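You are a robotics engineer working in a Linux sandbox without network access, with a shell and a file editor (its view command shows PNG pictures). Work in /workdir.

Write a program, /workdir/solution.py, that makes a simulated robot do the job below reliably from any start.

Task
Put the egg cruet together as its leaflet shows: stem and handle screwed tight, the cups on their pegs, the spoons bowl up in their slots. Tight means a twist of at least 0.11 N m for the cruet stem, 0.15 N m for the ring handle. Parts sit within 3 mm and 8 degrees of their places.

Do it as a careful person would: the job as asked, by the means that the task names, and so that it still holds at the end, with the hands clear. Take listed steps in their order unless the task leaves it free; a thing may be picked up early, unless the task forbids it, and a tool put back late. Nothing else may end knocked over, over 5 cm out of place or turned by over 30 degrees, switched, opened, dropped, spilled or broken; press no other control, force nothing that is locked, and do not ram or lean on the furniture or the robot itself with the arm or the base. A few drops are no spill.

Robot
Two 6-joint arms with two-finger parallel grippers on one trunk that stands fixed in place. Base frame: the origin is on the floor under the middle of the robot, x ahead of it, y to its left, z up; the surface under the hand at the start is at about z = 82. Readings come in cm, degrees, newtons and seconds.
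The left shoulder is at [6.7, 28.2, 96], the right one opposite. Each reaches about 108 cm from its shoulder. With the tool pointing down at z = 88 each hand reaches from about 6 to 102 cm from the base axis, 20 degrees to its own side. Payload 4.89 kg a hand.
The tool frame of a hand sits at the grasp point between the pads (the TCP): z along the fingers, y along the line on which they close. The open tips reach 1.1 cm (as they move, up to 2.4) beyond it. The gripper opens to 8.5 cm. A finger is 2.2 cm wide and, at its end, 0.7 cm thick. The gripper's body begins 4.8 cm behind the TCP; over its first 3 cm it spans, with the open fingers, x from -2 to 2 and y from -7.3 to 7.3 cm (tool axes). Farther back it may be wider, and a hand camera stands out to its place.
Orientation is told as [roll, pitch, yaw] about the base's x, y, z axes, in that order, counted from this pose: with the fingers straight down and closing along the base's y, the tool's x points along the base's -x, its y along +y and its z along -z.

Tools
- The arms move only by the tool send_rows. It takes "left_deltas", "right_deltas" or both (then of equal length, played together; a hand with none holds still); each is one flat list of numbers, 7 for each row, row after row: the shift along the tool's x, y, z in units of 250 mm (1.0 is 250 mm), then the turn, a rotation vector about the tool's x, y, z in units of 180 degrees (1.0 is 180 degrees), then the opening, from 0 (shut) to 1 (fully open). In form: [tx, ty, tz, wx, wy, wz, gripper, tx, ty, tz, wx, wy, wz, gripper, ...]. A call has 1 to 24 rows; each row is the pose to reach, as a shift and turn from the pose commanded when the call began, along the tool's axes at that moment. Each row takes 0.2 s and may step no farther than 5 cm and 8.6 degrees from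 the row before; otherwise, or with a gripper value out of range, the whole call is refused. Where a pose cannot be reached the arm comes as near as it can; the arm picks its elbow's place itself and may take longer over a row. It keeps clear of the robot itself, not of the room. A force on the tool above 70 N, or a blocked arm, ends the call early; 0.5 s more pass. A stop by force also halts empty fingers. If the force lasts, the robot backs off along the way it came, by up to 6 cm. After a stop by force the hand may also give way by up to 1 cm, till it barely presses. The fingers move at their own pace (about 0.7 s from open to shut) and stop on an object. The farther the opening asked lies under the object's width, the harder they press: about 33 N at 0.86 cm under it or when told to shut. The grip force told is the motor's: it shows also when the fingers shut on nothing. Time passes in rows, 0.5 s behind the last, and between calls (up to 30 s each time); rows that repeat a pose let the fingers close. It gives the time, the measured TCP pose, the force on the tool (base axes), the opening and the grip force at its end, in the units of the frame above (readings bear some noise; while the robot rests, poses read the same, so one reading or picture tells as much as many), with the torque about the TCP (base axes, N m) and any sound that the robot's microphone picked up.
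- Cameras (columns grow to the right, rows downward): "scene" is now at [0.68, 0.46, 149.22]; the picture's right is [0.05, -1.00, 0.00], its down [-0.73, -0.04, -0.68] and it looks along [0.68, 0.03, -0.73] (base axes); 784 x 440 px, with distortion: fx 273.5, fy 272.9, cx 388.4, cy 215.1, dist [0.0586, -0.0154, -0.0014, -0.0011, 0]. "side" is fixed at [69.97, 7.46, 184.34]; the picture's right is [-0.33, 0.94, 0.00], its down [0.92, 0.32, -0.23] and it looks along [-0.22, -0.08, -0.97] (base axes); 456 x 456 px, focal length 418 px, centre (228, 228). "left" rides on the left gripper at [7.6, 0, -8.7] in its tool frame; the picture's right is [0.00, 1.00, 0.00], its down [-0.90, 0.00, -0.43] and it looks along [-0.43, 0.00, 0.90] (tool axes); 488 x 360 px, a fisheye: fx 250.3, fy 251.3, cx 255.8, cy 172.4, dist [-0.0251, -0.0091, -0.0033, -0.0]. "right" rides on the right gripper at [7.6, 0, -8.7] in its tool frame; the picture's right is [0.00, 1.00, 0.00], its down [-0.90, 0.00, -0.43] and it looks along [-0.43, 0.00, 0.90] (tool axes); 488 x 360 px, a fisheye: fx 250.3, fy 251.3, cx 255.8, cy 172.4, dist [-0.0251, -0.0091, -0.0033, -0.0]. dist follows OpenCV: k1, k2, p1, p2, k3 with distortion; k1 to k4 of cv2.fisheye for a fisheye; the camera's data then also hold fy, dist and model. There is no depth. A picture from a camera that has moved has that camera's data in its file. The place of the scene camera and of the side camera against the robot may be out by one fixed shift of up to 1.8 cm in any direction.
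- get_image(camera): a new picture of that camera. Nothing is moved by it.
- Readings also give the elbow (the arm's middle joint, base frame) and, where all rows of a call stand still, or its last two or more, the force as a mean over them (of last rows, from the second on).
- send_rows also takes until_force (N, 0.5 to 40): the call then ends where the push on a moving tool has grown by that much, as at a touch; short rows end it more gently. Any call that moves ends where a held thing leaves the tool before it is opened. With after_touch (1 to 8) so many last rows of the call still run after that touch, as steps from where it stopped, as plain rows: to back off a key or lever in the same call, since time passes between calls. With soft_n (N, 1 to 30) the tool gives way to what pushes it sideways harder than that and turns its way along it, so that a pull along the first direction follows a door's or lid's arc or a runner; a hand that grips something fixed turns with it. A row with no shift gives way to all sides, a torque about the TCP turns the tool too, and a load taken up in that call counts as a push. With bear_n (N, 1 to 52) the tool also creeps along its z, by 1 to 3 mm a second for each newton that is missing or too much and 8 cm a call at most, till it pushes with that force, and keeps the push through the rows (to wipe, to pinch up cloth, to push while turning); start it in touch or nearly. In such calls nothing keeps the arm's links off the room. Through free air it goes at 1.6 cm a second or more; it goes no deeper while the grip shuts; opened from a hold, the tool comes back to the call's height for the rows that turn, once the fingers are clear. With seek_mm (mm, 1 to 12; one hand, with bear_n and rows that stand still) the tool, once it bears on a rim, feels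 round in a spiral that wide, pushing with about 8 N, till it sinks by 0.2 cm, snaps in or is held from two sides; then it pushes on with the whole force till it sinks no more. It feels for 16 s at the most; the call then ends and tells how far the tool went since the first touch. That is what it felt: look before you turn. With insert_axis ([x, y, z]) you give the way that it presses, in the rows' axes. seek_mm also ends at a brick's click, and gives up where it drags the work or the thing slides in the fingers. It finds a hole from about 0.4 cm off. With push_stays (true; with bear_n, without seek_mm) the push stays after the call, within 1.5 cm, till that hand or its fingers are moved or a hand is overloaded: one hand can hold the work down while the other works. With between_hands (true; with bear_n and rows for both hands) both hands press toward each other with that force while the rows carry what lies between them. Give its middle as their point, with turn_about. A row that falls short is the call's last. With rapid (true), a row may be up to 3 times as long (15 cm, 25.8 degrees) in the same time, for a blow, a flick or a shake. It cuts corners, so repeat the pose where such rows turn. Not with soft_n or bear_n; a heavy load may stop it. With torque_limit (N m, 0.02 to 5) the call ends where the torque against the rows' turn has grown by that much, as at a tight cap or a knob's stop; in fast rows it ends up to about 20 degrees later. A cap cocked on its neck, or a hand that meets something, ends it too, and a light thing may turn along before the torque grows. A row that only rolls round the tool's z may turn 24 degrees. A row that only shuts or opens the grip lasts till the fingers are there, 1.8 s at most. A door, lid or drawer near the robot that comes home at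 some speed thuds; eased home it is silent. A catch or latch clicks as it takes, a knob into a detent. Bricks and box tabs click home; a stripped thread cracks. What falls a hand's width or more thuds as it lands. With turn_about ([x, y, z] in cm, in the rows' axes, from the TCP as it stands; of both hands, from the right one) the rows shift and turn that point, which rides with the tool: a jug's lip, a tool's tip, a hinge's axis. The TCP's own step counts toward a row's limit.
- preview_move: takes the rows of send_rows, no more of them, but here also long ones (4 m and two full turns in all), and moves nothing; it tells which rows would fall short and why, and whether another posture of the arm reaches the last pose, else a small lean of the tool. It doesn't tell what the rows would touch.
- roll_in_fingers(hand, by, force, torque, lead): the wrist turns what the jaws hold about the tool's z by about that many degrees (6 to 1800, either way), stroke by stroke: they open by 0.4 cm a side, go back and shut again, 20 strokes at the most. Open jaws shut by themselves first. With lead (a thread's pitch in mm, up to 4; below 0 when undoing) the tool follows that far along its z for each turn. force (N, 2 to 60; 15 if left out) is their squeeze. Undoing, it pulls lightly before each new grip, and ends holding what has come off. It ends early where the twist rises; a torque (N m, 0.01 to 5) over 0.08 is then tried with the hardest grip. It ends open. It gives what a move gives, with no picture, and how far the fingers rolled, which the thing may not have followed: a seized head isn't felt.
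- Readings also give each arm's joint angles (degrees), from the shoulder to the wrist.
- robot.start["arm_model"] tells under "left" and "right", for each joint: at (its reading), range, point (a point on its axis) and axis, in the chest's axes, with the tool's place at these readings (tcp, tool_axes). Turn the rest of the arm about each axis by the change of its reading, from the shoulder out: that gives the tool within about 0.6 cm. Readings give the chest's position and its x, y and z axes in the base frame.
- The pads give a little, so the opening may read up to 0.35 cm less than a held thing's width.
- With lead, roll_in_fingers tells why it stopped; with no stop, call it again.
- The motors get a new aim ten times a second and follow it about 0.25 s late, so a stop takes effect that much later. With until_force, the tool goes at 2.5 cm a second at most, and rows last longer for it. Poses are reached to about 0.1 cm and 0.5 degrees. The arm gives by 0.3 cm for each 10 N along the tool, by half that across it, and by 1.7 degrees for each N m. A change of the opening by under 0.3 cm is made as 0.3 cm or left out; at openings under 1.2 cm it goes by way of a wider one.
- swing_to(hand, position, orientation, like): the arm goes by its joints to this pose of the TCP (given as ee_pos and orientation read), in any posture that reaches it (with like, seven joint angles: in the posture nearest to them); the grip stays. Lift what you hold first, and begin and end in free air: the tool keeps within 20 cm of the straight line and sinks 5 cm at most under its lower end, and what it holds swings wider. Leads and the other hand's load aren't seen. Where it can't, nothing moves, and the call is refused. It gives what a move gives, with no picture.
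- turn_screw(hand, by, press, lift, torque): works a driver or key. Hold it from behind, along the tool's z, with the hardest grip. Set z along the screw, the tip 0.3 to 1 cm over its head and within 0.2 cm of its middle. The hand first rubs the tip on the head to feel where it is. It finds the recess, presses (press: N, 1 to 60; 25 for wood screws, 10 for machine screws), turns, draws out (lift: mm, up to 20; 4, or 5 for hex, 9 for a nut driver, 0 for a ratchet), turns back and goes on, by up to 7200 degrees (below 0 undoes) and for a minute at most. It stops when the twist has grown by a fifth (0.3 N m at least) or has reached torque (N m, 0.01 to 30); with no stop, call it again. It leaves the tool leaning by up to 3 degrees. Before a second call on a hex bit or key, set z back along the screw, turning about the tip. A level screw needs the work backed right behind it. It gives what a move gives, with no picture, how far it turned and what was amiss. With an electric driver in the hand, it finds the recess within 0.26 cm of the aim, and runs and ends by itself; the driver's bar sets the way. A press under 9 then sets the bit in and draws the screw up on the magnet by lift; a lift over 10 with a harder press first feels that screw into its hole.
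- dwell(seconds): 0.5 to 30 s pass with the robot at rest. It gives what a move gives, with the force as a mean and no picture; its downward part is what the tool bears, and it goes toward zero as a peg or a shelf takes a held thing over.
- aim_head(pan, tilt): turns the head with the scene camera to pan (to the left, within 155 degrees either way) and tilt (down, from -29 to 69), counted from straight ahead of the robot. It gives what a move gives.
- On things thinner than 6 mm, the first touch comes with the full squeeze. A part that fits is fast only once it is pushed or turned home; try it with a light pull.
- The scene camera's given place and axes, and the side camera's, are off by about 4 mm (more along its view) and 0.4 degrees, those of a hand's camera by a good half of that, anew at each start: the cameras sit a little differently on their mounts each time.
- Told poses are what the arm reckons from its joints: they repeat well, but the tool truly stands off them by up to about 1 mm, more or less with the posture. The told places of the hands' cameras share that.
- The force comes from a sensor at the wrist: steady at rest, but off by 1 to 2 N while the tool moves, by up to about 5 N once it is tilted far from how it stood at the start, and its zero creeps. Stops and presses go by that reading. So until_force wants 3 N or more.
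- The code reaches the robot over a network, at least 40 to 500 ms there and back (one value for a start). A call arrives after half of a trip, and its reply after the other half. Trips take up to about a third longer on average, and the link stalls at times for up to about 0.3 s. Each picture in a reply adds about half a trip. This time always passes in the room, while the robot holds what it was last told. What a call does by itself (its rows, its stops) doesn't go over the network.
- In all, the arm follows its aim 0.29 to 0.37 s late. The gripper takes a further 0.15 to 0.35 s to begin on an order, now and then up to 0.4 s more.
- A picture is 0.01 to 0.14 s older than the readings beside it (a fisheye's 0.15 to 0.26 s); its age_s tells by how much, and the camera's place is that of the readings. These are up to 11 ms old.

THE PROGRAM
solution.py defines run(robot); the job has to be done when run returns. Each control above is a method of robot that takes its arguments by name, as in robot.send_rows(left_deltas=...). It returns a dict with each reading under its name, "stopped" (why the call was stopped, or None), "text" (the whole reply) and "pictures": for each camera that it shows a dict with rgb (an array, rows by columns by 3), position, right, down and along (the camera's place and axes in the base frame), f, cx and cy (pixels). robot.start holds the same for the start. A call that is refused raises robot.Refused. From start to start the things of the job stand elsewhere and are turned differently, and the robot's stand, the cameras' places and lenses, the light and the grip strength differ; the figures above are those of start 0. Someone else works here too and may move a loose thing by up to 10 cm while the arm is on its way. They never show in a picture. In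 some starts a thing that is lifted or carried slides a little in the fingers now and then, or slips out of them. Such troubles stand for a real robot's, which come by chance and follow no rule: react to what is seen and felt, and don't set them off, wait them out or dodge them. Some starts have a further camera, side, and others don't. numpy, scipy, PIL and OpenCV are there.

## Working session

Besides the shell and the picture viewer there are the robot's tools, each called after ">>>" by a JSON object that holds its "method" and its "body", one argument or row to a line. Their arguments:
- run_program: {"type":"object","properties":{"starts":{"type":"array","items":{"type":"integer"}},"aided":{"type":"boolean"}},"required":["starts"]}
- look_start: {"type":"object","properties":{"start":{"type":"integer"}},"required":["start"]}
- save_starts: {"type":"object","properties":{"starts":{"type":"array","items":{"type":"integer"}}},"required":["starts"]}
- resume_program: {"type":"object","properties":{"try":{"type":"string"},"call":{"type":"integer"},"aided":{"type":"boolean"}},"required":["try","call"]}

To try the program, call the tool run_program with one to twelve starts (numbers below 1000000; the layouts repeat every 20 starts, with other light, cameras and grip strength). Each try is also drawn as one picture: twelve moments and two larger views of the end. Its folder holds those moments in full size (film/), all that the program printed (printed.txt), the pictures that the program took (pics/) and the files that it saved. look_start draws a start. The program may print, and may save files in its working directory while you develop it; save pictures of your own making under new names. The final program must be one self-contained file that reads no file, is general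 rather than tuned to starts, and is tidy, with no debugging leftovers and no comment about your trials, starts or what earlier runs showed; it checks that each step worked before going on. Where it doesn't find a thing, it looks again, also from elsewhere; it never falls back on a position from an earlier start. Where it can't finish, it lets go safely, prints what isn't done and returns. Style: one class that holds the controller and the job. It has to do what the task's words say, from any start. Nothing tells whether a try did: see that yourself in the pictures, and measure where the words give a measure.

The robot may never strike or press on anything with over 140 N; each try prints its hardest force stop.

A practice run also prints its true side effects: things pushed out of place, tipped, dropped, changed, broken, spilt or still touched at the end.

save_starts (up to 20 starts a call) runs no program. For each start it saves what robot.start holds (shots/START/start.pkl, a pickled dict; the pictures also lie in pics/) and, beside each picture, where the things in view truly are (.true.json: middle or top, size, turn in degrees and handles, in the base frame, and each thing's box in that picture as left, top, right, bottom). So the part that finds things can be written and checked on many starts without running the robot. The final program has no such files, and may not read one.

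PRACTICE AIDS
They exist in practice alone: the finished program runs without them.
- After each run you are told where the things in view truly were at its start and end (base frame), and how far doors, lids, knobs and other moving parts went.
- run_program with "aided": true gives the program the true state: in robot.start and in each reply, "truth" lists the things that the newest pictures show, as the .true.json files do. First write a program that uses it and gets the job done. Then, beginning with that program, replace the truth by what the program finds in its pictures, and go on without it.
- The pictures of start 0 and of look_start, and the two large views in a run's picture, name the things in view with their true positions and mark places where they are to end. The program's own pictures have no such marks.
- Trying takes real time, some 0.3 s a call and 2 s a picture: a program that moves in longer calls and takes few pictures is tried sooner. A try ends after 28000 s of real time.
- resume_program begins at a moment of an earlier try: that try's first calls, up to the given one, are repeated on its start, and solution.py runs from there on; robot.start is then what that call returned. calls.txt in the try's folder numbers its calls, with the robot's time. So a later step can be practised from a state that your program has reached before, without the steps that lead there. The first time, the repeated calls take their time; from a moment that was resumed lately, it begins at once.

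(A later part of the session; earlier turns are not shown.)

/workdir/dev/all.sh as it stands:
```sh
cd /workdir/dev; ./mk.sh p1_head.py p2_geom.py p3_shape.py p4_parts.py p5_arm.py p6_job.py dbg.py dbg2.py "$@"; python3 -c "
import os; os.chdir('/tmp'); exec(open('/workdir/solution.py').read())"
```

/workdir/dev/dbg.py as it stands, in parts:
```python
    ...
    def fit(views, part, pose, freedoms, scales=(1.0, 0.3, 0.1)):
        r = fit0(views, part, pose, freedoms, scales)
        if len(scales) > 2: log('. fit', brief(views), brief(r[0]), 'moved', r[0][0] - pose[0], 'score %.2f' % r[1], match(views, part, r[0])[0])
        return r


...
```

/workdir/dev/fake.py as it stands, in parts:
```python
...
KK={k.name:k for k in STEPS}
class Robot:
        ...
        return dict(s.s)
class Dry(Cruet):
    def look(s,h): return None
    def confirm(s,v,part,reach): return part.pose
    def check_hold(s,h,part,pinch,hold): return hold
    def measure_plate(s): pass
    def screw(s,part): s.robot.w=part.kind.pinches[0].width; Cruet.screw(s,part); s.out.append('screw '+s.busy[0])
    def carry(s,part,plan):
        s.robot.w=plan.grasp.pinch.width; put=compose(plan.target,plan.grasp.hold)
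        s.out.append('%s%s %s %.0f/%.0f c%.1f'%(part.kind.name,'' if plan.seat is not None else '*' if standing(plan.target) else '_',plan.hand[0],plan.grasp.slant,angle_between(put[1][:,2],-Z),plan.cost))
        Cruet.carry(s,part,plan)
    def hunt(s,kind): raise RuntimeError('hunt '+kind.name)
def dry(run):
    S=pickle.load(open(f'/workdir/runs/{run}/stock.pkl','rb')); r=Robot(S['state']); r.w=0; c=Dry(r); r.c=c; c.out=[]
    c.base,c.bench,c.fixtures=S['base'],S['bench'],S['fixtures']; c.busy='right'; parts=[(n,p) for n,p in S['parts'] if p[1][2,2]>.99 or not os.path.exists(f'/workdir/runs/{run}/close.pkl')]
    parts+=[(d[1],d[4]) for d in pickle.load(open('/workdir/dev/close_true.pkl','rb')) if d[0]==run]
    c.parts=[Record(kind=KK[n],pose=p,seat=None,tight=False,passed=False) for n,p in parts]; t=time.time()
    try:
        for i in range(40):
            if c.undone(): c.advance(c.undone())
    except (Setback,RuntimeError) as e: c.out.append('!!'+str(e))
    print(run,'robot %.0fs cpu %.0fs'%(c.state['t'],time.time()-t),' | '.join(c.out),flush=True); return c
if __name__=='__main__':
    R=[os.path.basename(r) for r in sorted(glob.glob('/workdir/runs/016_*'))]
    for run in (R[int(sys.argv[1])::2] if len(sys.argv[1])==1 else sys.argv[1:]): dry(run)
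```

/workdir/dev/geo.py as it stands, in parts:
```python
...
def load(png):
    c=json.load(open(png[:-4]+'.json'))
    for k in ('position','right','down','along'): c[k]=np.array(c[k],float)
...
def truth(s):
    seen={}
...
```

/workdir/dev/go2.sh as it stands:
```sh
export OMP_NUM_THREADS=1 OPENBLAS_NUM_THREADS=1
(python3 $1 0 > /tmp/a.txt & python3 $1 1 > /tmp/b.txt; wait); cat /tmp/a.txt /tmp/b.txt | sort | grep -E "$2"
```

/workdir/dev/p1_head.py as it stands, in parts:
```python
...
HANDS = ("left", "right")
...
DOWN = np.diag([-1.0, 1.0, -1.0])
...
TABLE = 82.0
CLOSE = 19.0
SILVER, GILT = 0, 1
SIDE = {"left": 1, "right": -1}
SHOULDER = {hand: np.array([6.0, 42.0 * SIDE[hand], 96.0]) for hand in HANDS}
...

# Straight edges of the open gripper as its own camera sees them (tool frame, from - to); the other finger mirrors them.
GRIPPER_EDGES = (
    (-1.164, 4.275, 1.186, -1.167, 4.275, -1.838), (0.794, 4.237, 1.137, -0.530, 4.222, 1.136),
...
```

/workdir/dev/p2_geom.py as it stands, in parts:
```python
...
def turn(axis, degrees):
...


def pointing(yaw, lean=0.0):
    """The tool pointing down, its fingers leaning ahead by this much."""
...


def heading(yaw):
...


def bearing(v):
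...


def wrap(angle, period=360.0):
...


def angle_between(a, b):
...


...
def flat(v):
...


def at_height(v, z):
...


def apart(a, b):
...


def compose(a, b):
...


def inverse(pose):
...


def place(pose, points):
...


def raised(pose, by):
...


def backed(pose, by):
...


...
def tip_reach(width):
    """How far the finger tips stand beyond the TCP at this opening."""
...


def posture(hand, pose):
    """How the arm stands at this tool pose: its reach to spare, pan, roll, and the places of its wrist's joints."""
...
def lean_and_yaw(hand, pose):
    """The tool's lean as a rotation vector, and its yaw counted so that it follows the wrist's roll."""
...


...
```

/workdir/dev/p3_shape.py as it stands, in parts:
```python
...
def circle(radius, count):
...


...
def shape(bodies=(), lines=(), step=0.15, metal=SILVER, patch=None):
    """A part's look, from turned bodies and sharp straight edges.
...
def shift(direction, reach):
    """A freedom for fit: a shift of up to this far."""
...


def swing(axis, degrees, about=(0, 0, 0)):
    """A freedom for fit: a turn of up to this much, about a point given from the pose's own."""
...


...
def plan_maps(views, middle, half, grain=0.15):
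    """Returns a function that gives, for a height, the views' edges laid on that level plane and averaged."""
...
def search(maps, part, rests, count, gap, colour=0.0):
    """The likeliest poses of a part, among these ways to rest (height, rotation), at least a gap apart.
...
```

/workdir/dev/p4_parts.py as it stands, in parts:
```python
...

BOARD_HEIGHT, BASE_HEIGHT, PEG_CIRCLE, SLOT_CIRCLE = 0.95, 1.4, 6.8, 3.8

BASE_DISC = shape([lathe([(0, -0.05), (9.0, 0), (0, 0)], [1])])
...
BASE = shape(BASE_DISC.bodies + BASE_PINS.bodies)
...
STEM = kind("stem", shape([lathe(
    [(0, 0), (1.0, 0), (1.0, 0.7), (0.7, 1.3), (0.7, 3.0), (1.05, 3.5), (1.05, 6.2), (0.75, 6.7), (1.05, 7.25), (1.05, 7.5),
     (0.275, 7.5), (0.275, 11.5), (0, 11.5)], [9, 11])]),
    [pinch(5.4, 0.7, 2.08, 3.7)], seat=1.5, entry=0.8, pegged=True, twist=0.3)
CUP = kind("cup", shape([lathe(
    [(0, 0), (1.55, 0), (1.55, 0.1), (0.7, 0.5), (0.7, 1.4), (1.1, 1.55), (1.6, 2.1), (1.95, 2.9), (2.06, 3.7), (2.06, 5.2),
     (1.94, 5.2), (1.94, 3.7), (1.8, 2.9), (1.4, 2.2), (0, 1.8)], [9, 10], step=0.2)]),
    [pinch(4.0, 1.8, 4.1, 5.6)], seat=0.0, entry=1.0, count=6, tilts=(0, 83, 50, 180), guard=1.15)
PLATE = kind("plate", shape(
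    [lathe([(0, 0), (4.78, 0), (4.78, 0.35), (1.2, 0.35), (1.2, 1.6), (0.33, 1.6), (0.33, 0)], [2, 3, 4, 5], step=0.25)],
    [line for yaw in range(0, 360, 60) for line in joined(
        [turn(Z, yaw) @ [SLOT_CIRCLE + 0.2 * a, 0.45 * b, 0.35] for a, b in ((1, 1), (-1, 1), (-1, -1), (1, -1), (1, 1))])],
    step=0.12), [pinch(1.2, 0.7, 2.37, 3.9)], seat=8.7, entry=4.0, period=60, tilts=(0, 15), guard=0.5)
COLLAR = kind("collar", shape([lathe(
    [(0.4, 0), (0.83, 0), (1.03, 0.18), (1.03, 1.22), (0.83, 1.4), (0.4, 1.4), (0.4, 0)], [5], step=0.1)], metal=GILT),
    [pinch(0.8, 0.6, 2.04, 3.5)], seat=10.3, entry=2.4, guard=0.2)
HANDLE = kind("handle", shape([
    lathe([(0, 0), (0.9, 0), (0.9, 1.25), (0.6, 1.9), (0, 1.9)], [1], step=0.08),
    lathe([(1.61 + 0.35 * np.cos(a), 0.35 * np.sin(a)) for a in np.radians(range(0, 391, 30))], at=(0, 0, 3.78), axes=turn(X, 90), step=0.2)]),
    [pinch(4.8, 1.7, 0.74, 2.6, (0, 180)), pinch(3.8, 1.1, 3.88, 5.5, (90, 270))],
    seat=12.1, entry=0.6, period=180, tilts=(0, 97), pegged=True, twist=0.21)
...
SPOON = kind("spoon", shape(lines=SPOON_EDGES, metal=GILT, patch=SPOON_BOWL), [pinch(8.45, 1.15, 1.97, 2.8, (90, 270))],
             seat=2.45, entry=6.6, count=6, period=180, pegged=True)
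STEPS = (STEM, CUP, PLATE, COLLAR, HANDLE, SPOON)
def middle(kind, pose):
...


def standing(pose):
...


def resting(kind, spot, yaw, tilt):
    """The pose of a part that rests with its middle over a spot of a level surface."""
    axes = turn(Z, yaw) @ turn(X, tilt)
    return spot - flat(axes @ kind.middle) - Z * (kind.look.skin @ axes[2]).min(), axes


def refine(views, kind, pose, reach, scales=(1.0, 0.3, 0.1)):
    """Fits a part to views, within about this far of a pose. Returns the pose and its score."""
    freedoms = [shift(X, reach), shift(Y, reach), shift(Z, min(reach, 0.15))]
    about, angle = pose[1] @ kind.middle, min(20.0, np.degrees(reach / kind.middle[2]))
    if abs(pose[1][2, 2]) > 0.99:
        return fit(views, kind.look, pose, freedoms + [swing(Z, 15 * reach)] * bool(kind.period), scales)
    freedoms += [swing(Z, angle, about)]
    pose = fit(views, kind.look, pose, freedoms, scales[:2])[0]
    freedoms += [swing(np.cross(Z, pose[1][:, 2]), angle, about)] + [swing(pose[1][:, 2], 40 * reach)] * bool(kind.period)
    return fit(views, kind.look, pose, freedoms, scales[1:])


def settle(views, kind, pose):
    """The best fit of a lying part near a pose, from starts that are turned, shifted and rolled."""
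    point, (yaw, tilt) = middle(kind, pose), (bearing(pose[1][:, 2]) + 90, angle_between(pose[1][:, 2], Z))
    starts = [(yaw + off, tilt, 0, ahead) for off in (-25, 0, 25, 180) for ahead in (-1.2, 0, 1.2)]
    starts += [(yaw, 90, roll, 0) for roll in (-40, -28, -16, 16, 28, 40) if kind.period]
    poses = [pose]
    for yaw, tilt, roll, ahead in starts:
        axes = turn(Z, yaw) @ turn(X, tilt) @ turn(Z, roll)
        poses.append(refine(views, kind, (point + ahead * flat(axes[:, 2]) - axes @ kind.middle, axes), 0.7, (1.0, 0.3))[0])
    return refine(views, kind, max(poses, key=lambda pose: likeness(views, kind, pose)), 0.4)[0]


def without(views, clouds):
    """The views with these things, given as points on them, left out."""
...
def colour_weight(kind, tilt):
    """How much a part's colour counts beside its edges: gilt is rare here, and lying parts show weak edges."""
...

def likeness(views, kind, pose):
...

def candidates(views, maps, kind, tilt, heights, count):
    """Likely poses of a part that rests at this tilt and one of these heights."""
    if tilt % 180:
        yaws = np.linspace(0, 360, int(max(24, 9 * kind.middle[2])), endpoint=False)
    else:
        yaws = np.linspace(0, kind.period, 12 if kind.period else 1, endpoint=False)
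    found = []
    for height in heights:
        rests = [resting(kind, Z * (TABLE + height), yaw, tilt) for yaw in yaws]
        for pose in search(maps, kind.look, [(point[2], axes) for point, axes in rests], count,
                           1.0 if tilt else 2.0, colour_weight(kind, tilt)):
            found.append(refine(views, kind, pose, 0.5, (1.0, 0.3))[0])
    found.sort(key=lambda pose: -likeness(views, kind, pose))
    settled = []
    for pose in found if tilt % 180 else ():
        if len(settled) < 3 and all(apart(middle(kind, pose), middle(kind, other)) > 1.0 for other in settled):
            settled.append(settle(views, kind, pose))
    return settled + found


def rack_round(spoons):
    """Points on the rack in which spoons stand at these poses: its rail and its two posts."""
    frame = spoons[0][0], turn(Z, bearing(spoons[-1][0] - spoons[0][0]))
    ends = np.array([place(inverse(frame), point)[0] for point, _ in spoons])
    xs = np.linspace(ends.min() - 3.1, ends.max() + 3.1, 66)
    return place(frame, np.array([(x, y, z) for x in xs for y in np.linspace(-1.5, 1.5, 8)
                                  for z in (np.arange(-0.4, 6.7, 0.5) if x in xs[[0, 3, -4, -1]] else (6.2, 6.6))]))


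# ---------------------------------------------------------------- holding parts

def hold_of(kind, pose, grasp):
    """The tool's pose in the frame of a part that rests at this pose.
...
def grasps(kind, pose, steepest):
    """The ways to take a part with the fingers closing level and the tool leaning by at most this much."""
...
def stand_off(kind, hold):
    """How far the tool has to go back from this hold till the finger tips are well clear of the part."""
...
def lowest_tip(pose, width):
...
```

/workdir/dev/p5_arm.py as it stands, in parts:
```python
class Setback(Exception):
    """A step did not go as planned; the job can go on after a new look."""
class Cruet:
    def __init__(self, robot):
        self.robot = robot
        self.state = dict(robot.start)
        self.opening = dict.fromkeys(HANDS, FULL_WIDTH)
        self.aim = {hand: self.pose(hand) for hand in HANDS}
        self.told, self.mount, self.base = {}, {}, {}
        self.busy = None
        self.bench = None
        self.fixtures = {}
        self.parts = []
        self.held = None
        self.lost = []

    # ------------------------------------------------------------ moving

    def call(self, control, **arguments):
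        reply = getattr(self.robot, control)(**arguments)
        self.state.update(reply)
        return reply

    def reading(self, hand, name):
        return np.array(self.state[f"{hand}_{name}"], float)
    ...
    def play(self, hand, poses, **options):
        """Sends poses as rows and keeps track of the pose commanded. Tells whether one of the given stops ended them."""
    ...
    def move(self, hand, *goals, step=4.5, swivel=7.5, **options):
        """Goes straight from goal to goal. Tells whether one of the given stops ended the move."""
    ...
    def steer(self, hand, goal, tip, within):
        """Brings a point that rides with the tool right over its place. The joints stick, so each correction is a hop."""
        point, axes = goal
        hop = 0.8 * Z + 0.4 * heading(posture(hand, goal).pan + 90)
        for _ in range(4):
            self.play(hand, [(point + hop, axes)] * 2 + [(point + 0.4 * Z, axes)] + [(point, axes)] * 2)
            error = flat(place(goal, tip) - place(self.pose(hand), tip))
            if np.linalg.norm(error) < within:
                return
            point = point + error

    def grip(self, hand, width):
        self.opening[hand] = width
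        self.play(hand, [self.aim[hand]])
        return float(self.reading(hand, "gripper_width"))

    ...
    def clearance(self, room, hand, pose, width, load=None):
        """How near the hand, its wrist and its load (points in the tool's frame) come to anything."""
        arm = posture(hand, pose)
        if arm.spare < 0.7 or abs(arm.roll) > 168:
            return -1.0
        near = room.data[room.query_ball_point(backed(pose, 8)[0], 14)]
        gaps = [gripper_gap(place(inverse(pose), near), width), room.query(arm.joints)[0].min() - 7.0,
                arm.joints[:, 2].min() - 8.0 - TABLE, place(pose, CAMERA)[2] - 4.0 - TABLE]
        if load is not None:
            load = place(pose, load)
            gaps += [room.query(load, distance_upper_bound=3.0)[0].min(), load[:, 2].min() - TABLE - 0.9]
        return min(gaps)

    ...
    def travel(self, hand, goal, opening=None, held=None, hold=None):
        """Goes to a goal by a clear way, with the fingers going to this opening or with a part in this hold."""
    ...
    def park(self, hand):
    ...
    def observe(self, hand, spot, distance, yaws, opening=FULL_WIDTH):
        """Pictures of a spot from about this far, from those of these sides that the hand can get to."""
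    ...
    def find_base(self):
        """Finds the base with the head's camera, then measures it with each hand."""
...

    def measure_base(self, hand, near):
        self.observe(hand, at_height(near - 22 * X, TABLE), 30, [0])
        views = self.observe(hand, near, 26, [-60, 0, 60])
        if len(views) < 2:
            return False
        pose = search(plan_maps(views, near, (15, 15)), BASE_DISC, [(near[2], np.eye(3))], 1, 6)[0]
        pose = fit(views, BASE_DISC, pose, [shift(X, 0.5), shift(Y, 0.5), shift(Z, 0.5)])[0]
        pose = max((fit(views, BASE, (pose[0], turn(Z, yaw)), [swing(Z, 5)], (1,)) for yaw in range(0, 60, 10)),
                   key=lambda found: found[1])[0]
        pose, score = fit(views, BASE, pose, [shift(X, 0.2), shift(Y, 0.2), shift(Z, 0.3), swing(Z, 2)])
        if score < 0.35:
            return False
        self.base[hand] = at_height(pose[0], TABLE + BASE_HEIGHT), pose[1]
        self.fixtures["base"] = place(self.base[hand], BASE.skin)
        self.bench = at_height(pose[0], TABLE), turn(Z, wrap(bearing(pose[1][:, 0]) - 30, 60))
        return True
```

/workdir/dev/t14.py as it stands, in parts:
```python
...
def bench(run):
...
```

```bash
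cd /workdir/dev; for s in 80 82 84 89 90 92 94 96 97 99; do echo "== $s $(./L 017_$s 0 160 'found' 22 | sed -E 's/. found //; s/@.*//; s/^0//; s/ (..)[a-z]*/\1/' | tr '\n' ' ')"; ./L 017_$s 0 2000 'TRUE hold' 100 | awk -F'[][]' '{split($2,a," "); if (a[1]^2+a[2]^2+a[3]^2>0.16) print}' | head -5; done; ./L 017_89 1056 1500 'TRUE (conf|lost)|^!! (lower|app|take)|^> (hunt)|found|^= .hand|thud' 140 | sed -E 's/grasp=.pinch=.height=[0-9.]*. //'
```

```text
== 80 .73pl .66st .71sp .69sp .70sp .66sp .63sp .62sp .77ha .62co .75cu .72cu .72cu .69cu .68cu .65cu 
== 82 .71pl .63st .69sp .68sp .67sp .63sp .60sp .59sp .46ha .84co .79cu .69cu .67cu .67cu .67cu .67cu 
== 84 .70pl .65st .83sp .78sp .75sp .71sp .69sp .67sp .55ha .70co .72cu .71cu .69cu .68cu .67cu .64cu 
== 89 .72pl .63st .75sp .74sp .73sp .71sp .70sp .67sp .59ha .79co .75cu .70cu .69cu .67cu .65cu .70cu 
== 90 .68pl .65st .73sp .71sp .70sp .67sp .66sp .56sp .48ha .72co .74cu .68cu .68cu .67cu .65cu .71cu 
== 92 .68pl .62st .75sp .70sp .68sp .67sp .62sp .62sp .75ha .79co .71cu .68cu .67cu .66cu .65cu .61cu 
== 94 .76pl .64st .78sp .77sp .70sp .69sp .68sp .67sp .78ha .78co .73cu .71cu .70cu .68cu .68cu .61cu 
== 96 .71pl .66st .77sp .75sp .71sp .69sp .67sp .66sp .78ha .60co .73cu .70cu .70cu .68cu .68cu .68cu 
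== 97 .71pl .65st .73sp .69sp .69sp .68sp .66sp .56sp .48ha .84co .74cu .74cu .73cu .71cu .69cu .69cu 
== 99 .71pl .63st .74sp .73sp .71sp .69sp .69sp .64sp .56ha .87co .72cu .70cu .70cu .67cu .66cu .65cu 
. TRUE hold0 cup true-model [-0.02 0.01 0.42] tilt 3/1 yaw -58.0/36
. TRUE hold0 cup true-model [-1.93 0.57 2.09] tilt 34/0 yaw -75.0/-105
> hunt t=1056 spoon
. found 0.80 spoon@<[36.64 -3.53 82.23] z[0.68 -0.74 0.04] x[0.7 0.63 -0.34]>
= {hand=right spin=270 lean=40 slant=47.79} seat=5 target=<[66.8 -8.52 85.85] x[-0.81 -0.58 0.]> cost=15.67}
. TRUE confirm spoon true-model [0.05 -0.08 -0.03] tilt 89/89 yaw -137.0/43
!! lower Setback the spoon does not go onto its seat
> hunt t=1173 spoon
. found 0.98 spoon@<[43.98 -7.27 82.37] z[0.75 -0.66 -0.03] x[0.65 0.75 -0.11]>
= {hand=right spin=270 lean=40 slant=50.00} seat=5 target=<[66.8 -8.52 85.85] x[-0.81 -0.58 0.]> cost=13.71}
= {hand=right spin=270 lean=40 slant=50.00} seat=5 target=<[66.8 -8.52 85.85] x[-0.81 -0.58 0.]> cost=13.58}
= {hand=right spin=270 lean=50 slant=40.00} seat=5 target=<[66.8 -8.52 85.85] x[-0.81 -0.58 0.]> cost=15.37}
= {hand=right spin=270 lean=50 slant=40.00} seat=5 target=<[66.8 -8.52 85.85] x[-0.81 -0.58 0.]> cost=14.96}
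= {hand=right spin=270 lean=40 slant=50.00} seat=5 target=<[66.8 -8.52 85.85] x[-0.81 -0.58 0.]> cost=13.63}
= {hand=right spin=270 lean=40 slant=50.00} seat=5 target=<[66.8 -8.52 85.85] x[-0.81 -0.58 0.]> cost=13.64}
= {hand=right spin=270 lean=40 slant=50.00} seat=5 target=<[66.8 -8.52 85.85] x[-0.81 -0.58 0.]> cost=13.94}
= {hand=right spin=270 lean=40 slant=50.00} seat=5 target=<[66.8 -8.52 85.85] x[-0.81 -0.58 0.]> cost=15.19}
= {hand=right spin=90 lean=-60 slant=30.00} seat=5 target=<[66.8 -8.52 85.85] x[-0.81 -0.58 0.]> cost=15.67}
= {hand=right spin=270 lean=40 slant=50.00} seat=5 target=<[66.8 -8.52 85.85] x[-0.81 -0.58 0.]> cost=14.63}
= {hand=right spin=270 lean=10 slant=10.00} seat=5 target=<[66.8 -8.52 85.85] x[-0.81 -0.58 0.]> cost=8.73}
. TRUE confirm spoon true-model [0.31 0.01 0.01] tilt 0/0 yaw -90.0/91
. TRUE confirm spoon true-model [0.09 0.01 0.31] tilt 0/0 yaw 35.0/-147
= {hand=right spin=270 lean=40 slant=50.00} seat=3 target=<[60.81 -5.8 85.85] x[-0.1 1. 0.]> cost=12.64}
= {hand=right spin=270 lean=40 slant=50.00} seat=3 target=<[60.81 -5.8 85.85] x[-0.1 1. 0.]> cost=12.51}
= {hand=right spin=270 lean=50 slant=40.00} seat=3 target=<[60.81 -5.8 85.85] x[-0.1 1. 0.]> cost=14.07}
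= {hand=right spin=270 lean=60 slant=30.00} seat=3 target=<[60.81 -5.8 85.85] x[-0.1 1. 0.]> cost=15.66}
= {hand=right spin=270 lean=50 slant=40.00} seat=3 target=<[60.81 -5.8 85.85] x[-0.1 1. 0.]> cost=13.67}
= {hand=right spin=270 lean=40 slant=50.00} seat=3 target=<[60.81 -5.8 85.85] x[-0.1 1. 0.]> cost=12.56}
= {hand=right spin=270 lean=40 slant=50.00} seat=3 target=<[60.81 -5.8 85.85] x[-0.1 1. 0.]> cost=12.57}
= {hand=right spin=270 lean=40 slant=50.00} seat=3 target=<[60.81 -5.8 85.85] x[-0.1 1. 0.]> cost=12.87}
= {hand=right spin=270 lean=40 slant=50.00} seat=3 target=<[60.81 -5.8 85.85] x[-0.1 1. 0.]> cost=14.12}
= {hand=left spin=270 lean=40 slant=50.00} seat=3 target=<[60.81 -5.79 85.85] x[-0.1 1. 0.]> cost=13.41}
= {hand=left spin=270 lean=40 slant=50.00} seat=3 target=<[60.81 -5.79 85.85] x[-0.1 1. 0.]> cost=13.26}
= {hand=left spin=270 lean=10 slant=10.00} seat=3 target=<[60.81 -5.79 85.85] x[-0.1 1. 0.]> cost=9.00}
. TRUE confirm spoon true-model [-0.04 -0.08 0.24] tilt 0/0 yaw 159.0/-17
. TRUE confirm spoon true-model [0.05 -0.02 0.31] tilt 0/0 yaw -87.0/93
= {hand=left spin=270 lean=40 slant=50.00} seat=1 target=<[66.17 -1.97 85.85] x[0.91 -0.41 0.]> cost=13.36}
= {hand=left spin=270 lean=50 slant=40.00} seat=1 target=<[66.17 -1.97 85.85] x[0.91 -0.41 0.]> cost=14.50}
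= {hand=left spin=270 lean=50 slant=40.00} seat=1 target=<[66.17 -1.97 85.85] x[0.91 -0.41 0.]> cost=15.01}
= {hand=left spin=270 lean=50 slant=40.00} seat=1 target=<[66.17 -1.97 85.85] x[0.91 -0.41 0.]> cost=14.62}
= {hand=left spin=270 lean=40 slant=50.00} seat=1 target=<[66.17 -1.97 85.85] x[0.91 -0.41 0.]> cost=13.90}
= {hand=left spin=270 lean=40 slant=50.00} seat=1 target=<[66.17 -1.97 85.85] x[0.91 -0.41 0.]> cost=15.43}
= {hand=left spin=90 lean=-50 slant=40.00} seat=1 target=<[66.17 -1.97 85.85] x[0.91 -0.41 0.]> cost=16.06}
= {hand=left spin=270 lean=40 slant=50.00} seat=1 target=<[66.17 -1.97 85.85] x[0.91 -0.41 0.]> cost=14.40}
= {hand=left spin=270 lean=40 slant=50.00} seat=1 target=<[66.17 -1.97 85.85] x[0.91 -0.41 0.]> cost=13.51}
= {hand=left spin=270 lean=40 slant=50.00} seat=1 target=<[66.17 -1.97 85.85] x[0.91 -0.41 0.]> cost=13.35}
= {hand=left spin=270 lean=10 slant=10.00} seat=1 target=<[66.17 -1.97 85.85] x[0.91 -0.41 0.]> cost=8.58}
. TRUE confirm spoon true-model [0.15 -0.03 0.16] tilt 0/0 yaw -138.0/44
. TRUE confirm spoon true-model [-0.15 -0.13 0.03] tilt 0/0 yaw 153.0/-27
= {hand=left spin=270 lean=40 slant=50.00} seat=2 target=<[62.39 -2.33 85.85] x[0.81 0.58 0.]> cost=12.84}
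= {hand=right spin=270 lean=40 slant=50.00} seat=2 target=<[62.38 -2.34 85.85] x[0.81 0.58 0.]> cost=13.30}
= {hand=left spin=270 lean=50 slant=40.00} seat=2 target=<[62.39 -2.33 85.85] x[0.81 0.58 0.]> cost=14.38}
= {hand=right spin=90 lean=-100 slant=10.00} seat=2 target=<[62.38 -2.34 85.85] x[0.81 0.58 0.]> cost=32.24}
= {hand=left spin=270 lean=60 slant=30.00} seat=2 target=<[62.39 -2.33 85.85] x[0.81 0.58 0.]> cost=15.90}
= {hand=left spin=270 lean=50 slant=40.00} seat=2 target=<[62.39 -2.33 85.85] x[0.81 0.58 0.]> cost=13.99}
= {hand=right spin=270 lean=40 slant=50.00} seat=2 target=<[62.38 -2.34 85.85] x[0.81 0.58 0.]> cost=13.34}
= {hand=right spin=270 lean=40 slant=50.00} seat=2 target=<[62.38 -2.34 85.85] x[0.81 0.58 0.]> cost=13.35}
= {hand=right spin=270 lean=40 slant=50.00} seat=2 target=<[62.38 -2.34 85.85] x[0.81 0.58 0.]> cost=13.65}
= {hand=left spin=270 lean=40 slant=50.00} seat=2 target=<[62.39 -2.33 85.85] x[0.81 0.58 0.]> cost=13.89}
= {hand=left spin=270 lean=40 slant=50.00} seat=2 target=<[62.39 -2.33 85.85] x[0.81 0.58 0.]> cost=12.99}
= {hand=left spin=270 lean=40 slant=50.00} seat=2 target=<[62.39 -2.33 85.85] x[0.81 0.58 0.]> cost=12.83}
= {hand=left spin=270 lean=10 slant=10.00} seat=2 target=<[62.39 -2.33 85.85] x[0.81 0.58 0.]> cost=8.72}
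. TRUE confirm spoon true-model [0.08 0.11 0.12] tilt 0/0 yaw -18.0/158
. TRUE confirm spoon true-model [0.03 -0.09 0.18] tilt 0/0 yaw -141.0/40
= {hand=right spin=270 lean=40 slant=50.00} seat=4 target=<[63.01 -8.89 85.85] x[-0.91 0.41 0.]> cost=13.10}
= {hand=right spin=270 lean=40 slant=50.00} seat=4 target=<[63.01 -8.89 85.85] x[-0.91 0.41 0.]> cost=12.97}
= {hand=right spin=270 lean=50 slant=40.00} seat=4 target=<[63.01 -8.89 85.85] x[-0.91 0.41 0.]> cost=14.52}
= {hand=right spin=270 lean=60 slant=30.00} seat=4 target=<[63.01 -8.89 85.85] x[-0.91 0.41 0.]> cost=16.08}
= {hand=right spin=270 lean=50 slant=40.00} seat=4 target=<[63.01 -8.89 85.85] x[-0.91 0.41 0.]> cost=14.12}
= {hand=right spin=270 lean=40 slant=50.00} seat=4 target=<[63.01 -8.89 85.85] x[-0.91 0.41 0.]> cost=13.01}
= {hand=right spin=270 lean=40 slant=50.00} seat=4 target=<[63.01 -8.89 85.85] x[-0.91 0.41 0.]> cost=13.02}
= {hand=right spin=270 lean=40 slant=50.00} seat=4 target=<[63.01 -8.89 85.85] x[-0.91 0.41 0.]> cost=13.32}
= {hand=right spin=270 lean=40 slant=50.00} seat=4 target=<[63.01 -8.89 85.85] x[-0.91 0.41 0.]> cost=14.57}
= {hand=left spin=270 lean=40 slant=50.00} seat=4 target=<[63.02 -8.88 85.85] x[-0.91 0.41 0.]> cost=13.74}
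= {hand=left spin=270 lean=40 slant=50.00} seat=4 target=<[63.02 -8.88 85.85] x[-0.91 0.41 0.]> cost=13.59}
= {hand=left spin=90 lean=-10 slant=10.00} seat=4 target=<[63.02 -8.88 85.85] x[-0.91 0.41 0.]> cost=8.60}
. TRUE confirm spoon true-model [-0.24 -0.04 0.13] tilt 0/0 yaw 90.0/-89
. TRUE confirm spoon true-model [0.1 0.25 -0.04] tilt 0/0 yaw -25.0/157
> hunt t=1420 spoon
. found 1.04 spoon@<[43.98 -7.26 82.35] z[0.75 -0.66 -0.03] x[0.66 0.75 -0.04]>
> hunt t=1462 spoon
. found 1.02 spoon@<[43.99 -7.23 82.29] z[0.75 -0.66 -0.02] x[0.66 0.75 -0.05]>
```

```bash
cd /workdir/dev; cp p6_job.py old_p6.txt; python3 - <<'EOF'
s=open('p5_arm.py').read()
s=s.replace('''        reply = getattr(self.robot, control)(**arguments)
        self.state.update(reply)''','''        try:
            reply = getattr(self.robot, control)(**arguments)
        except self.robot.Refused as refusal:
            raise Setback(f"{control} was refused: {refusal}") from refusal
        self.state.update(reply)''')
s=s.replace('''        if arm.spare < 0.7 or abs(arm.roll) > 168:
            return -1.0''','''        if not (0.7 < arm.spare < 64 and abs(arm.roll) < 168 and -58 < arm.pan * SIDE[hand] < 80 and arm.joints[1, 0] > 14):
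            return -1.0''')
s=s.replace('''        self.lost = []
''','''        self.lost = []
        self.tried = []
''')
a=s.index('    def measure_base(self')
s=s[:a]+'''    def measure_base(self, hand, near):
        self.observe(hand, at_height(near - 22 * X, TABLE), 30, [0])
        pose = locate_base(self.observe(hand, near, 26, [-60, 0, 60]), BASE, (near, np.eye(3)))
        if pose:
            self.base[hand] = pose
            self.fixtures["base"] = place(pose, BASE.skin)
            self.bench = at_height(pose[0], TABLE), turn(Z, wrap(bearing(pose[1][:, 0]) - 30, 60))
        return bool(pose)
'''
open('p5_arm.py','w').write(s)

s=open('p4_parts.py').read()
a=s.index('def resting(kind'); b=s.index('def refine(')
s=s[:a]+'''def tipped(yaw, tilt):
    return turn(Z, yaw) @ turn(X, tilt)


def resting(kind, spot, axes):
    """The pose of a part that rests with its middle over a spot of a level surface."""
    return spot - flat(axes @ kind.middle) - Z * (kind.look.skin @ axes[2]).min(), axes


def locate_base(views, look, near):
    """The base's pose near this one, turned from it by half a peg's pitch at most; None if the views do not show it."""
    if len(views) < 2:
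        return None
    disc = search(plan_maps(views, near[0], (15, 15)), BASE_DISC, [(near[0][2], np.eye(3))], 1, 6)[0]
    point = fit(views, BASE_DISC, disc, [shift(X, 0.5), shift(Y, 0.5), shift(Z, 0.5)])[0][0]
    found = [fit(views, look, (point, near[1] @ turn(Z, yaw)), [swing(Z, 5)], (1,)) for yaw in range(-25, 30, 10)]
    found += [fit(views, look, near, [shift(X, 0.5), shift(Y, 0.5), swing(Z, 5)], (1.0, 0.3))]
    pose, score = fit(views, look, max(found, key=lambda candidate: candidate[1])[0],
                      [shift(X, 0.2), shift(Y, 0.2), shift(Z, 0.3), swing(Z, 2)])
    return (at_height(pose[0], TABLE + BASE_HEIGHT), pose[1]) if score > 0.3 else None


'''+s[b:]
s=s.replace("axes = turn(Z, yaw) @ turn(X, tilt) @ turn(Z, roll)","axes = tipped(yaw, tilt) @ turn(Z, roll)")
a=s.index('def candidates('); b=s.index('    found.sort(key=lambda pose: -likeness')
s=s[:a]+'''def candidates(views, maps, kind, tilt, heights, count):
    """Likely poses of a part that rests at this tilt and one of these heights."""
    if tilt % 180:
        yaws = np.linspace(0, 360, int(max(24, 9 * kind.middle[2])), endpoint=False)
    else:
        yaws = np.linspace(0, kind.period, 12 if kind.period else 1, endpoint=False)
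    found = []
    for height in heights:
        rests = [resting(kind, Z * (TABLE + height), tipped(yaw, tilt)) for yaw in yaws]
        for pose in search(maps, kind.look, [(point[2], axes) for point, axes in rests], count,
                           1.0 if tilt else 2.0, colour_weight(kind, tilt)):
            found.append(refine(views, kind, pose, 0.5, (1.0, 0.3))[0])
'''+s[b:]
a=s.index('def rack_round('); b=s.index('# ---------------------------------------------------------------- holding')
s=s[:a]+'''def rack_round(first, last):
    """Points on the rack whose outermost spoons hang here: its rail, its two posts and the two pegs in front of it."""
    length = apart(first, last)
    xs = np.linspace(-3.1, length + 3.1, 66)
    points = [(x, y, z) for x in xs for y in np.linspace(-1.5, 1.5, 8)
              for z in (np.arange(-0.4, 6.7, 0.5) if x in xs[[0, 3, -4, -1]] else (6.2, 6.6))]
    pegs = [circle(0.25, 5)[0] + (length / 2 + x, 9.5, z) for x in (0.5, 11.0) for z in (-0.4, 0.15)]
    return place((first, turn(Z, bearing(last - first))), np.vstack([points, *pegs]))


'''+s[b:]
s=s.replace("BOARD_HEIGHT, BASE_HEIGHT, PEG_CIRCLE, SLOT_CIRCLE = 0.95, 1.4, 6.8, 3.8","BOARD_HEIGHT, BASE_HEIGHT, RACK_HEIGHT, PEG_CIRCLE, SLOT_CIRCLE = 0.95, 1.4, 1.6, 6.8, 3.8")
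s=s.replace("seat=1.5, entry=0.8, pegged=True, twist=0.3)","seat=1.5, entry=0.8, pegged=True, twist=0.27)")
s=s.replace("seat=2.45, entry=6.6","seat=2.5, entry=6.55")
open('p4_parts.py','w').write(s)
EOF
cat > p6_job.py <<'EOF'

    # ------------------------------------------------------------ finding the parts

    def missing(self, kind):
        return kind.count - sum(part.kind is kind for part in self.parts)

    def seated(self, *kinds):
        return [part for part in self.parts if part.seat is not None and any(part.kind is kind for kind in kinds)]

    def forget(self, part):
        self.parts = [other for other in self.parts if other is not part]
        self.lost.insert(0, at_height(middle(part.kind, part.pose), TABLE + 2))

    def spot(self, x, y, z=3.0):
        """A point given from where the base stood at first: away from the robot, to its left, over the table."""
        return place(self.bench, np.array([x, y, z], float))

    def nearer_hand(self, point):
        return "left" if place(inverse(self.bench), point)[1] > 0 else "right"

    def scan(self, spots, distance):
        """Pictures of some spots from several sides, with the area that they cover."""
        hand = self.nearer_hand(spots[0])
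        views = [view for i, spot in enumerate(spots)
                 for view in self.observe(hand, spot, distance, SIDE[hand] * (-1) ** i * np.array([-55, 0, 55]))]
        return Record(views=views, centre=np.mean(spots, 0), half=np.ptp(spots, axis=0)[:2] / 2 + 0.5 * distance)

    def detect(self, area, kind, tilt):
        """Where a part may rest at this tilt in a scanned area, as (score, pose). A place that has misled counts for less."""
        if len(area.views) < 2 or not self.missing(kind):
            return []
        base, racked = self.base["right"][0], kind is SPOON and not tilt
        known = [place(part.pose, part.kind.look.skin) for part in self.parts]
        farthest, finds = 11.5 if kind is CUP else 9.0, []
        for on_base in (False, True)[:1 + (apart(area.centre, base) < 12 and not racked)]:
            views = without(area.views, known + [self.fixtures["base"]] * (not on_base))
            maps = plan_maps(views, area.centre, area.half)
            grid = np.dstack(np.broadcast_arrays(maps.xs[None], maps.ys[:, None], base[2]))
            x, y, _ = np.moveaxis(place(inverse(self.bench), grid), -1, 0)
            maps.barred = (x > farthest + 0.3) | (np.abs(y) > 48) | ((np.linalg.norm(grid - base, axis=2) < 9) != on_base)
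            heights = (BASE_HEIGHT,) if on_base else (RACK_HEIGHT,) if racked else (0.0, BOARD_HEIGHT)
            for pose in candidates(views, maps, kind, tilt, heights, self.missing(kind) + (11 if tilt else 4)):
                point = middle(kind, pose)
                if place(inverse(self.bench), point)[0] < farthest:
                    bonus = 0.08 * (not colour_weight(kind, tilt)) - 0.03 * sum(apart(point, lost) < 2 for lost in self.lost)
                    finds.append((likeness(views, kind, pose) + bonus, pose))
        return finds

    def taken(self, point):
        return any(apart(point, middle(part.kind, part.pose)) < 1.8 for part in self.parts)

    def note(self, kind, finds, enough):
        """Takes the best finds for the missing parts, as far as they score enough."""
        for score, pose in sorted(finds, key=lambda find: -find[0]):
            if score >= enough and self.missing(kind) and not self.taken(middle(kind, pose)):
                self.parts.append(Record(kind=kind, pose=pose, seat=None, tight=False))

    def examine(self, kind, doubts):
        """Takes a close look at these places, one by one, while a part of this kind is missing."""
        seen, finds = [], []
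        for point in doubts:
            if self.missing(kind) and len(seen) < 4 and not self.taken(point) and all(apart(point, other) > 5 for other in seen):
                seen.append(point)
                area = self.scan([point], CLOSE)
                for tilt in kind.tilts:
                    finds += self.detect(area, kind, tilt)
                    self.note(kind, finds, 0.58)
        self.note(kind, finds, 0.45)

    def survey(self, spots, distance, kinds):
        """Looks over some spots. Forgets loose parts that are gone from there and notes the missing ones that it finds.

        What lies, or is doubtful from afar, gets a close look.
        """
        area = self.scan(spots, distance)
        for part in list(self.parts):
            if part.seat is None and len(area.views) > 1 and min(apart(part.pose[0], spot) for spot in spots) < 7:
                if likeness(area.views, part.kind, refine(area.views, part.kind, part.pose, 0.4, (1.0, 0.3))[0]) < 0.22:
                    self.forget(part)
        for kind in kinds:
            finds = self.detect(area, kind, 0)
            self.note(kind, finds, 0.53)
            if kind is SPOON:
                self.note_rack()
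            finds = [(score + 0.1, pose) for score, pose in finds if score > 0.36]
            finds += [find for tilt in kind.tilts[1:] for find in self.detect(area, kind, tilt) if find[0] > 0.3]
            self.examine(kind, [middle(kind, pose) for _, pose in sorted(finds, key=lambda find: -find[0])])

    def note_rack(self):
        """Squares up the spoons that hang in their rack, and notes the rack round them."""
        spoons = [part for part in self.parts if part.kind is SPOON and part.seat is None and standing(part.pose)]
        if len(spoons) > 1:
            first, *_, last = sorted((at_height(part.pose[0], TABLE + RACK_HEIGHT) for part in spoons), key=lambda p: p[1])
            for part in spoons:
                part.pose = at_height(part.pose[0], first[2]), turn(Z, bearing(last - first))
            if not self.seated(SPOON):
                self.fixtures["rack"] = rack_round(first, last)

    def take_stock(self):
        """Looks over the board and the tray on the two sides of the base."""
        self.survey([self.spot(-1, 21), self.spot(-1, 33)], 30, (PLATE, STEM, SPOON, HANDLE, COLLAR))
        self.note_rack()
        self.survey([self.spot(-1, -21), self.spot(-1, -33)], 30, [CUP])

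    def hunt(self, kind):
        """Looks for a part where one was last seen, then all over the work place."""
        count = self.missing(kind)
        areas = [[point] for point in self.lost[:2]]
        for x in (2, -18):
            for side in ((-1, 1) if kind is CUP else (1, -1)):
                areas += [[self.spot(x, side * y) for y in ys] for ys in ((20, 36), (4,))]
        for spots in areas:
            self.survey(spots, 27, [kind])
            if self.missing(kind) < count:
                return
        raise Setback(f"a {kind.name} is not to be found")

    def inspect(self):
        """Measures the cruet anew, as it may have slid or turned, and forgets the parts that are not on their seats."""
        base = self.base[self.busy]
        hand = min(HANDS, key=lambda hand: apart(base[0], SHOULDER[hand]) - 4 * (hand == self.busy))
        base, seated = self.base[hand], self.seated(*STEPS)
        bodies = [Record(**{**vars(part.kind.look.bodies[0]), "at": place(inverse(base), part.pose[0])})
                  for part in self.seated(STEM, CUP, PLATE)]
        views = self.observe(hand, base[0] + (5 if self.seated(PLATE) else 0) * Z, 26, [-75, 0, 75])
        pose = locate_base(views, shape(BASE.bodies + bodies), base)
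        if not pose:
            raise Setback("the cruet is not to be seen")
        change = compose(pose, inverse(base))
        self.base = {hand: compose(change, self.base[hand]) for hand in HANDS}
        self.fixtures["base"] = place(pose, BASE.skin)
        top = max(part.kind.seat for part in seated) if seated else None
        for part in seated:
            part.pose = compose(change, part.pose)
            if part.kind.count > 1 or (part.kind.seat == top and not part.tight):
                if not self.shown(views, part):
                    self.forget(part)

    def shown(self, views, part):
        pose = refine(views, part.kind, part.pose, 0.2, (1.0, 0.3))[0]
        return max(likeness([view], part.kind, pose) for view in views) > 0.3

    # ------------------------------------------------------------ planning

    def strain(self, room, hand, pose, width, back, lift, bound=np.inf):
        """What speaks against working at a pose that is left backward or upward; infinite from the bound on."""
        arm = posture(hand, pose)
        cost = ((angle_between(pose[1][:, 2], -Z) / 20) ** 2 + (arm.roll / 130) ** 4 + 0.5 * max(0.0, 4 - arm.spare)
                + 0.015 * apart(pose[0], SHOULDER[hand]) + 0.2 * (hand != self.busy))
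        cost += 3 * sum(hand == other and apart(pose[0], point) < 2 and np.allclose(pose[1], axes, atol=0.35)
                        for other, (point, axes) in self.tried)
        gap = 1.2
        for near in (pose, backed(pose, back / 2), backed(pose, back), raised(pose, lift / 2), raised(pose, lift)):
            if cost + 3 * (1.2 - gap) >= bound or gap < 0.25:
                return np.inf
            gap = min(gap, self.clearance(room, hand, near, width))
        return cost + 3 * (1.2 - gap) if gap >= 0.25 else np.inf

    def plan(self, part, targets, steepest):
        """The easiest way to take a part and bring it to one of these targets (hand, seat, pose), or None."""
        kind, room = part.kind, self.room(part)
        best, bound, puts = None, 30.0, {}
        for grasp in grasps(kind, part.pose, steepest):
            width, back = grasp.pinch.opening, stand_off(kind, grasp.hold)
            picks = {hand: self.strain(room, hand, compose(part.pose, grasp.hold), width, back, self.lift(part), bound)
                     for hand in HANDS}
            for hand, seat, target in targets:
                if picks[hand] < bound:
                    put = compose(target, grasp.hold)
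                    key = hand, width, *np.round(put[0], 1), *np.round(put[1].ravel(), 2)
                    if key not in puts:
                        lift = 2.2 + (0 if seat is None else kind.entry)
                        above = lowest_tip(put, grasp.pinch.width) > TABLE + 0.05
                        puts[key] = self.strain(room, hand, put, width, back, lift, bound) if above else np.inf
                    if picks[hand] + puts[key] < bound:
                        bound = picks[hand] + puts[key]
                        best = Record(hand=hand, part=part, grasp=grasp, seat=seat, target=target, cost=bound)
        return best

    def lift(self, part):
        """How far a part has to be lifted to be free."""
        sunk = part.seat is not None or (part.kind.pegged and standing(part.pose))
        return 2.2 + (max(part.kind.entry, 1.2) if sunk else 0)

    def seats(self, kind, only=None):
        """The free places on the cruet for this kind of part, or only this one, as targets."""
        free = set(range(kind.count)).difference(part.seat for part in self.seated(kind))
        targets = []
        for hand, base in self.base.items():
            for seat in free if only is None else [only]:
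                out = heading(60 * seat + 30 * (kind is SPOON))
                point = kind.seat * Z + out * (PEG_CIRCLE if kind is CUP else SLOT_CIRCLE if kind is SPOON else 0)
                spins = [bearing(out) - 90] if kind is SPOON else range(30, 390, 60 if kind is PLATE else 15)
                targets += [(hand, seat, compose(base, (point, turn(Z, spin)))) for spin in spins]
        return targets

    def free_spot(self, part):
        """A place on the bare table in front of the base."""
        room = self.room(part)
        return max((self.spot(-20, y, 0) for y in (0, -8, 8, -16, 16)),
                   key=lambda spot: min(room.query(spot)[0], 10.0) - 0.01 * abs(spot[1]))

    def stands(self, part):
        """Targets on the bare table, upright."""
        spot = self.free_spot(part)
        return [(hand, None, resting(part.kind, spot, turn(Z, yaw))) for hand in HANDS for yaw in range(0, 360, 15)]

    def beds(self, part, onward):
        """Targets on the bare table, lying so that the part is easily brought on to these others from there."""
        spot, pose = self.free_spot(part), part.pose
        found = []
        for yaw in range(0, 360, 30):
            part.pose = resting(part.kind, spot, tipped(yaw, part.kind.tilts[1]))
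            plan = self.plan(part, onward, 65)
            if plan:
                found.append((plan.cost, part.pose))
        part.pose = pose
        least = min((cost for cost, _ in found), default=0)
        return [(hand, None, bed) for cost, bed in found if cost < least + 1.5 for hand in HANDS]

    def choose(self, part):
        """A plan that brings a loose part to its seat or a stage nearer to it, or None."""
        kind, seats = part.kind, self.seats(part.kind)
        onward = seats if kind is SPOON else self.stands(part)
        if standing(part.pose):
            plan = self.plan(part, seats, 32)
        else:
            plan = self.plan(part, onward, 65)
        if (not plan or plan.cost > 17) and apart(middle(kind, part.pose), self.free_spot(part)) > 3:
            if not standing(part.pose):
                plan = self.plan(part, self.beds(part, onward), 50) or plan
            elif kind is not SPOON:
                plan = plan or self.plan(part, onward, 50)
        return plan

    def make_way(self, spoon):
        """A plan that passes a seated spoon on to a farther slot, to free one that this spoon can be brought to."""
        for other in self.seated(SPOON):
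            plan = self.plan(other, self.seats(SPOON), 32)
            if plan:
                pose, other.pose = other.pose, plan.target
                helps = self.plan(spoon, self.seats(SPOON, other.seat), 65)
                other.pose = pose
                if helps:
                    return plan
        return None

    def fetch(self, kind):
        """Brings one more part of this kind to its seat, or a stage nearer to it."""
        loose = sorted((part for part in self.parts if part.kind is kind and part.seat is None),
                       key=lambda part: (not standing(part.pose), abs(part.pose[0][1] - self.bench[0][1])))
        if not loose:
            return self.hunt(kind)
        plan = next(filter(None, map(self.choose, loose)), None) or (kind is SPOON and self.make_way(loose[0]))
        return self.carry(plan) if plan else self.rake(loose[0])

    # ------------------------------------------------------------ handling the parts

    def confirm(self, views, part, reach):
        """The pose at which these views show a part; it is forgotten if they do not show it."""
        kind = part.kind
        point, axes = refine(views, kind, part.pose, reach)[0] if views else part.pose
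        if not views or likeness(views, kind, (point, axes)) < 0.25 or likeness(views[-1:], kind, (point, axes)) < 0.15:
            self.forget(part)
            raise Setback(f"the {kind.name} is not where it was")
        if kind is SPOON and standing(part.pose):
            return at_height(point, part.pose[0][2]), part.pose[1]
        floors = (BASE_HEIGHT,) if apart(point, self.base["right"][0]) < 9 else (0.0, BOARD_HEIGHT)
        gap = min(TABLE + np.array(floors) - place((point, axes), kind.look.skin)[:, 2].min(), key=abs)
        return point + Z * gap * (abs(gap) < 0.45), axes

    def plan_rake(self, part):
        """The best stroke that draws a part into the open: (hand, the tool's pose at its start, the shift), or None."""
        room, skin, centre = self.room(part), place(part.pose, part.kind.look.skin), middle(part.kind, part.pose)
        best, bound = None, np.inf
        for way in map(heading, range(0, 360, 15)):
            gaps = [room.query(skin + way * length)[0].min() for length in np.linspace(0, RAKE, 10)]
            if min(gaps[1:]) < min(gaps[0] - 0.05, 0.3):
                continue
            freedom = 2 * min(room.query(centre + RAKE * way + 6 * Z)[0], 8.0) + 2 * min(gaps[-1], 2.0)
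            hook = centre + way * (((skin - centre) @ way).min() - 1.4)
            for hand in HANDS:
                for yaw in bearing(self.bench[1][:, 0]) + np.array([0, -25, 25, -50, 50]):
                    if part.kind is HANDLE:
                        hook = place(part.pose, HANDLE.look.bodies[1].at) - 0.3 * heading(yaw)
                    axes = pointing(yaw, 30 if part.kind is HANDLE else 18)
                    start = at_height(hook, skin[:, 2].min() + 0.2) - axes @ [1.1, 0, tip_reach(0)], axes
                    cost = max(self.strain(room, hand, (start[0] + way * length, axes), 0.0, 4, 0, bound + freedom)
                               for length in (0, RAKE / 2, RAKE)) - freedom
                    if cost < bound:
                        best, bound = (hand, start, RAKE * way), cost
        return best

    def rake(self, part):
        """Draws a part that cannot be gripped where it lies into the open, with the tips of the shut fingers."""
        kind = part.kind
        part.pose = self.confirm(self.scan([middle(kind, part.pose)], CLOSE).views, part, 0.5)
        stroke = None if kind.pegged and standing(part.pose) else self.plan_rake(part)
        if stroke:
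            hand, start, way = stroke
            self.travel(hand, backed(start, 4), 0.1)
            self.move(hand, start, step=0.4, until_force=4)
            self.move(hand, (self.aim[hand][0] + way, start[1]), step=0.4, until_force=7)
            self.move(hand, backed(self.aim[hand], 4), step=1.5)
        self.forget(part)
        if not stroke:
            raise Setback(f"no way to take the {kind.name}")
        self.examine(kind, [middle(kind, part.pose) + way])

    def carry(self, plan):
        """Takes a part, sets it down as planned and looks whether it stays there."""
        hand, part = plan.hand, plan.part
        self.tried.append((hand, compose(part.pose, plan.grasp.hold)))
        self.take(plan)
        self.lower(plan)
        self.grip(hand, plan.grasp.pinch.opening)
        self.held, self.tried = None, []
        part.pose, part.seat = plan.target, plan.seat
        self.move(hand, backed(self.aim[hand], stand_off(part.kind, plan.hold)), step=2.5)
        if part.seat is None:
            self.confirm([self.look(hand)], part, 0.3)
        elif not self.shown([self.look(hand)], part):
            self.inspect()

    def approach(self, hand, part, grasp):
        """Measures a part from two sides and puts the open fingers round it."""
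        kind, opening = part.kind, grasp.pinch.opening
        pose = compose(part.pose, grasp.hold)
        yaw, back = lean_and_yaw(hand, pose)[1], stand_off(kind, grasp.hold)
        aside = yaw - np.copysign(70, yaw - lean_and_yaw(hand, self.aim[hand])[1])
        views = self.observe(hand, place(part.pose, Z * grasp.pinch.height), CLOSE, [aside])
        self.travel(hand, backed(pose, back), opening)
        part.pose = self.confirm(views + [self.look(hand)], part, 0.5)
        pose = compose(part.pose, hold_of(kind, part.pose, grasp))
        if self.move(hand, backed(pose, back - 0.8), pose, step=0.5, until_force=5):
            if np.linalg.norm(self.pose(hand)[0] - pose[0]) > 0.4:
                self.move(hand, backed(pose, back))
                self.forget(part)
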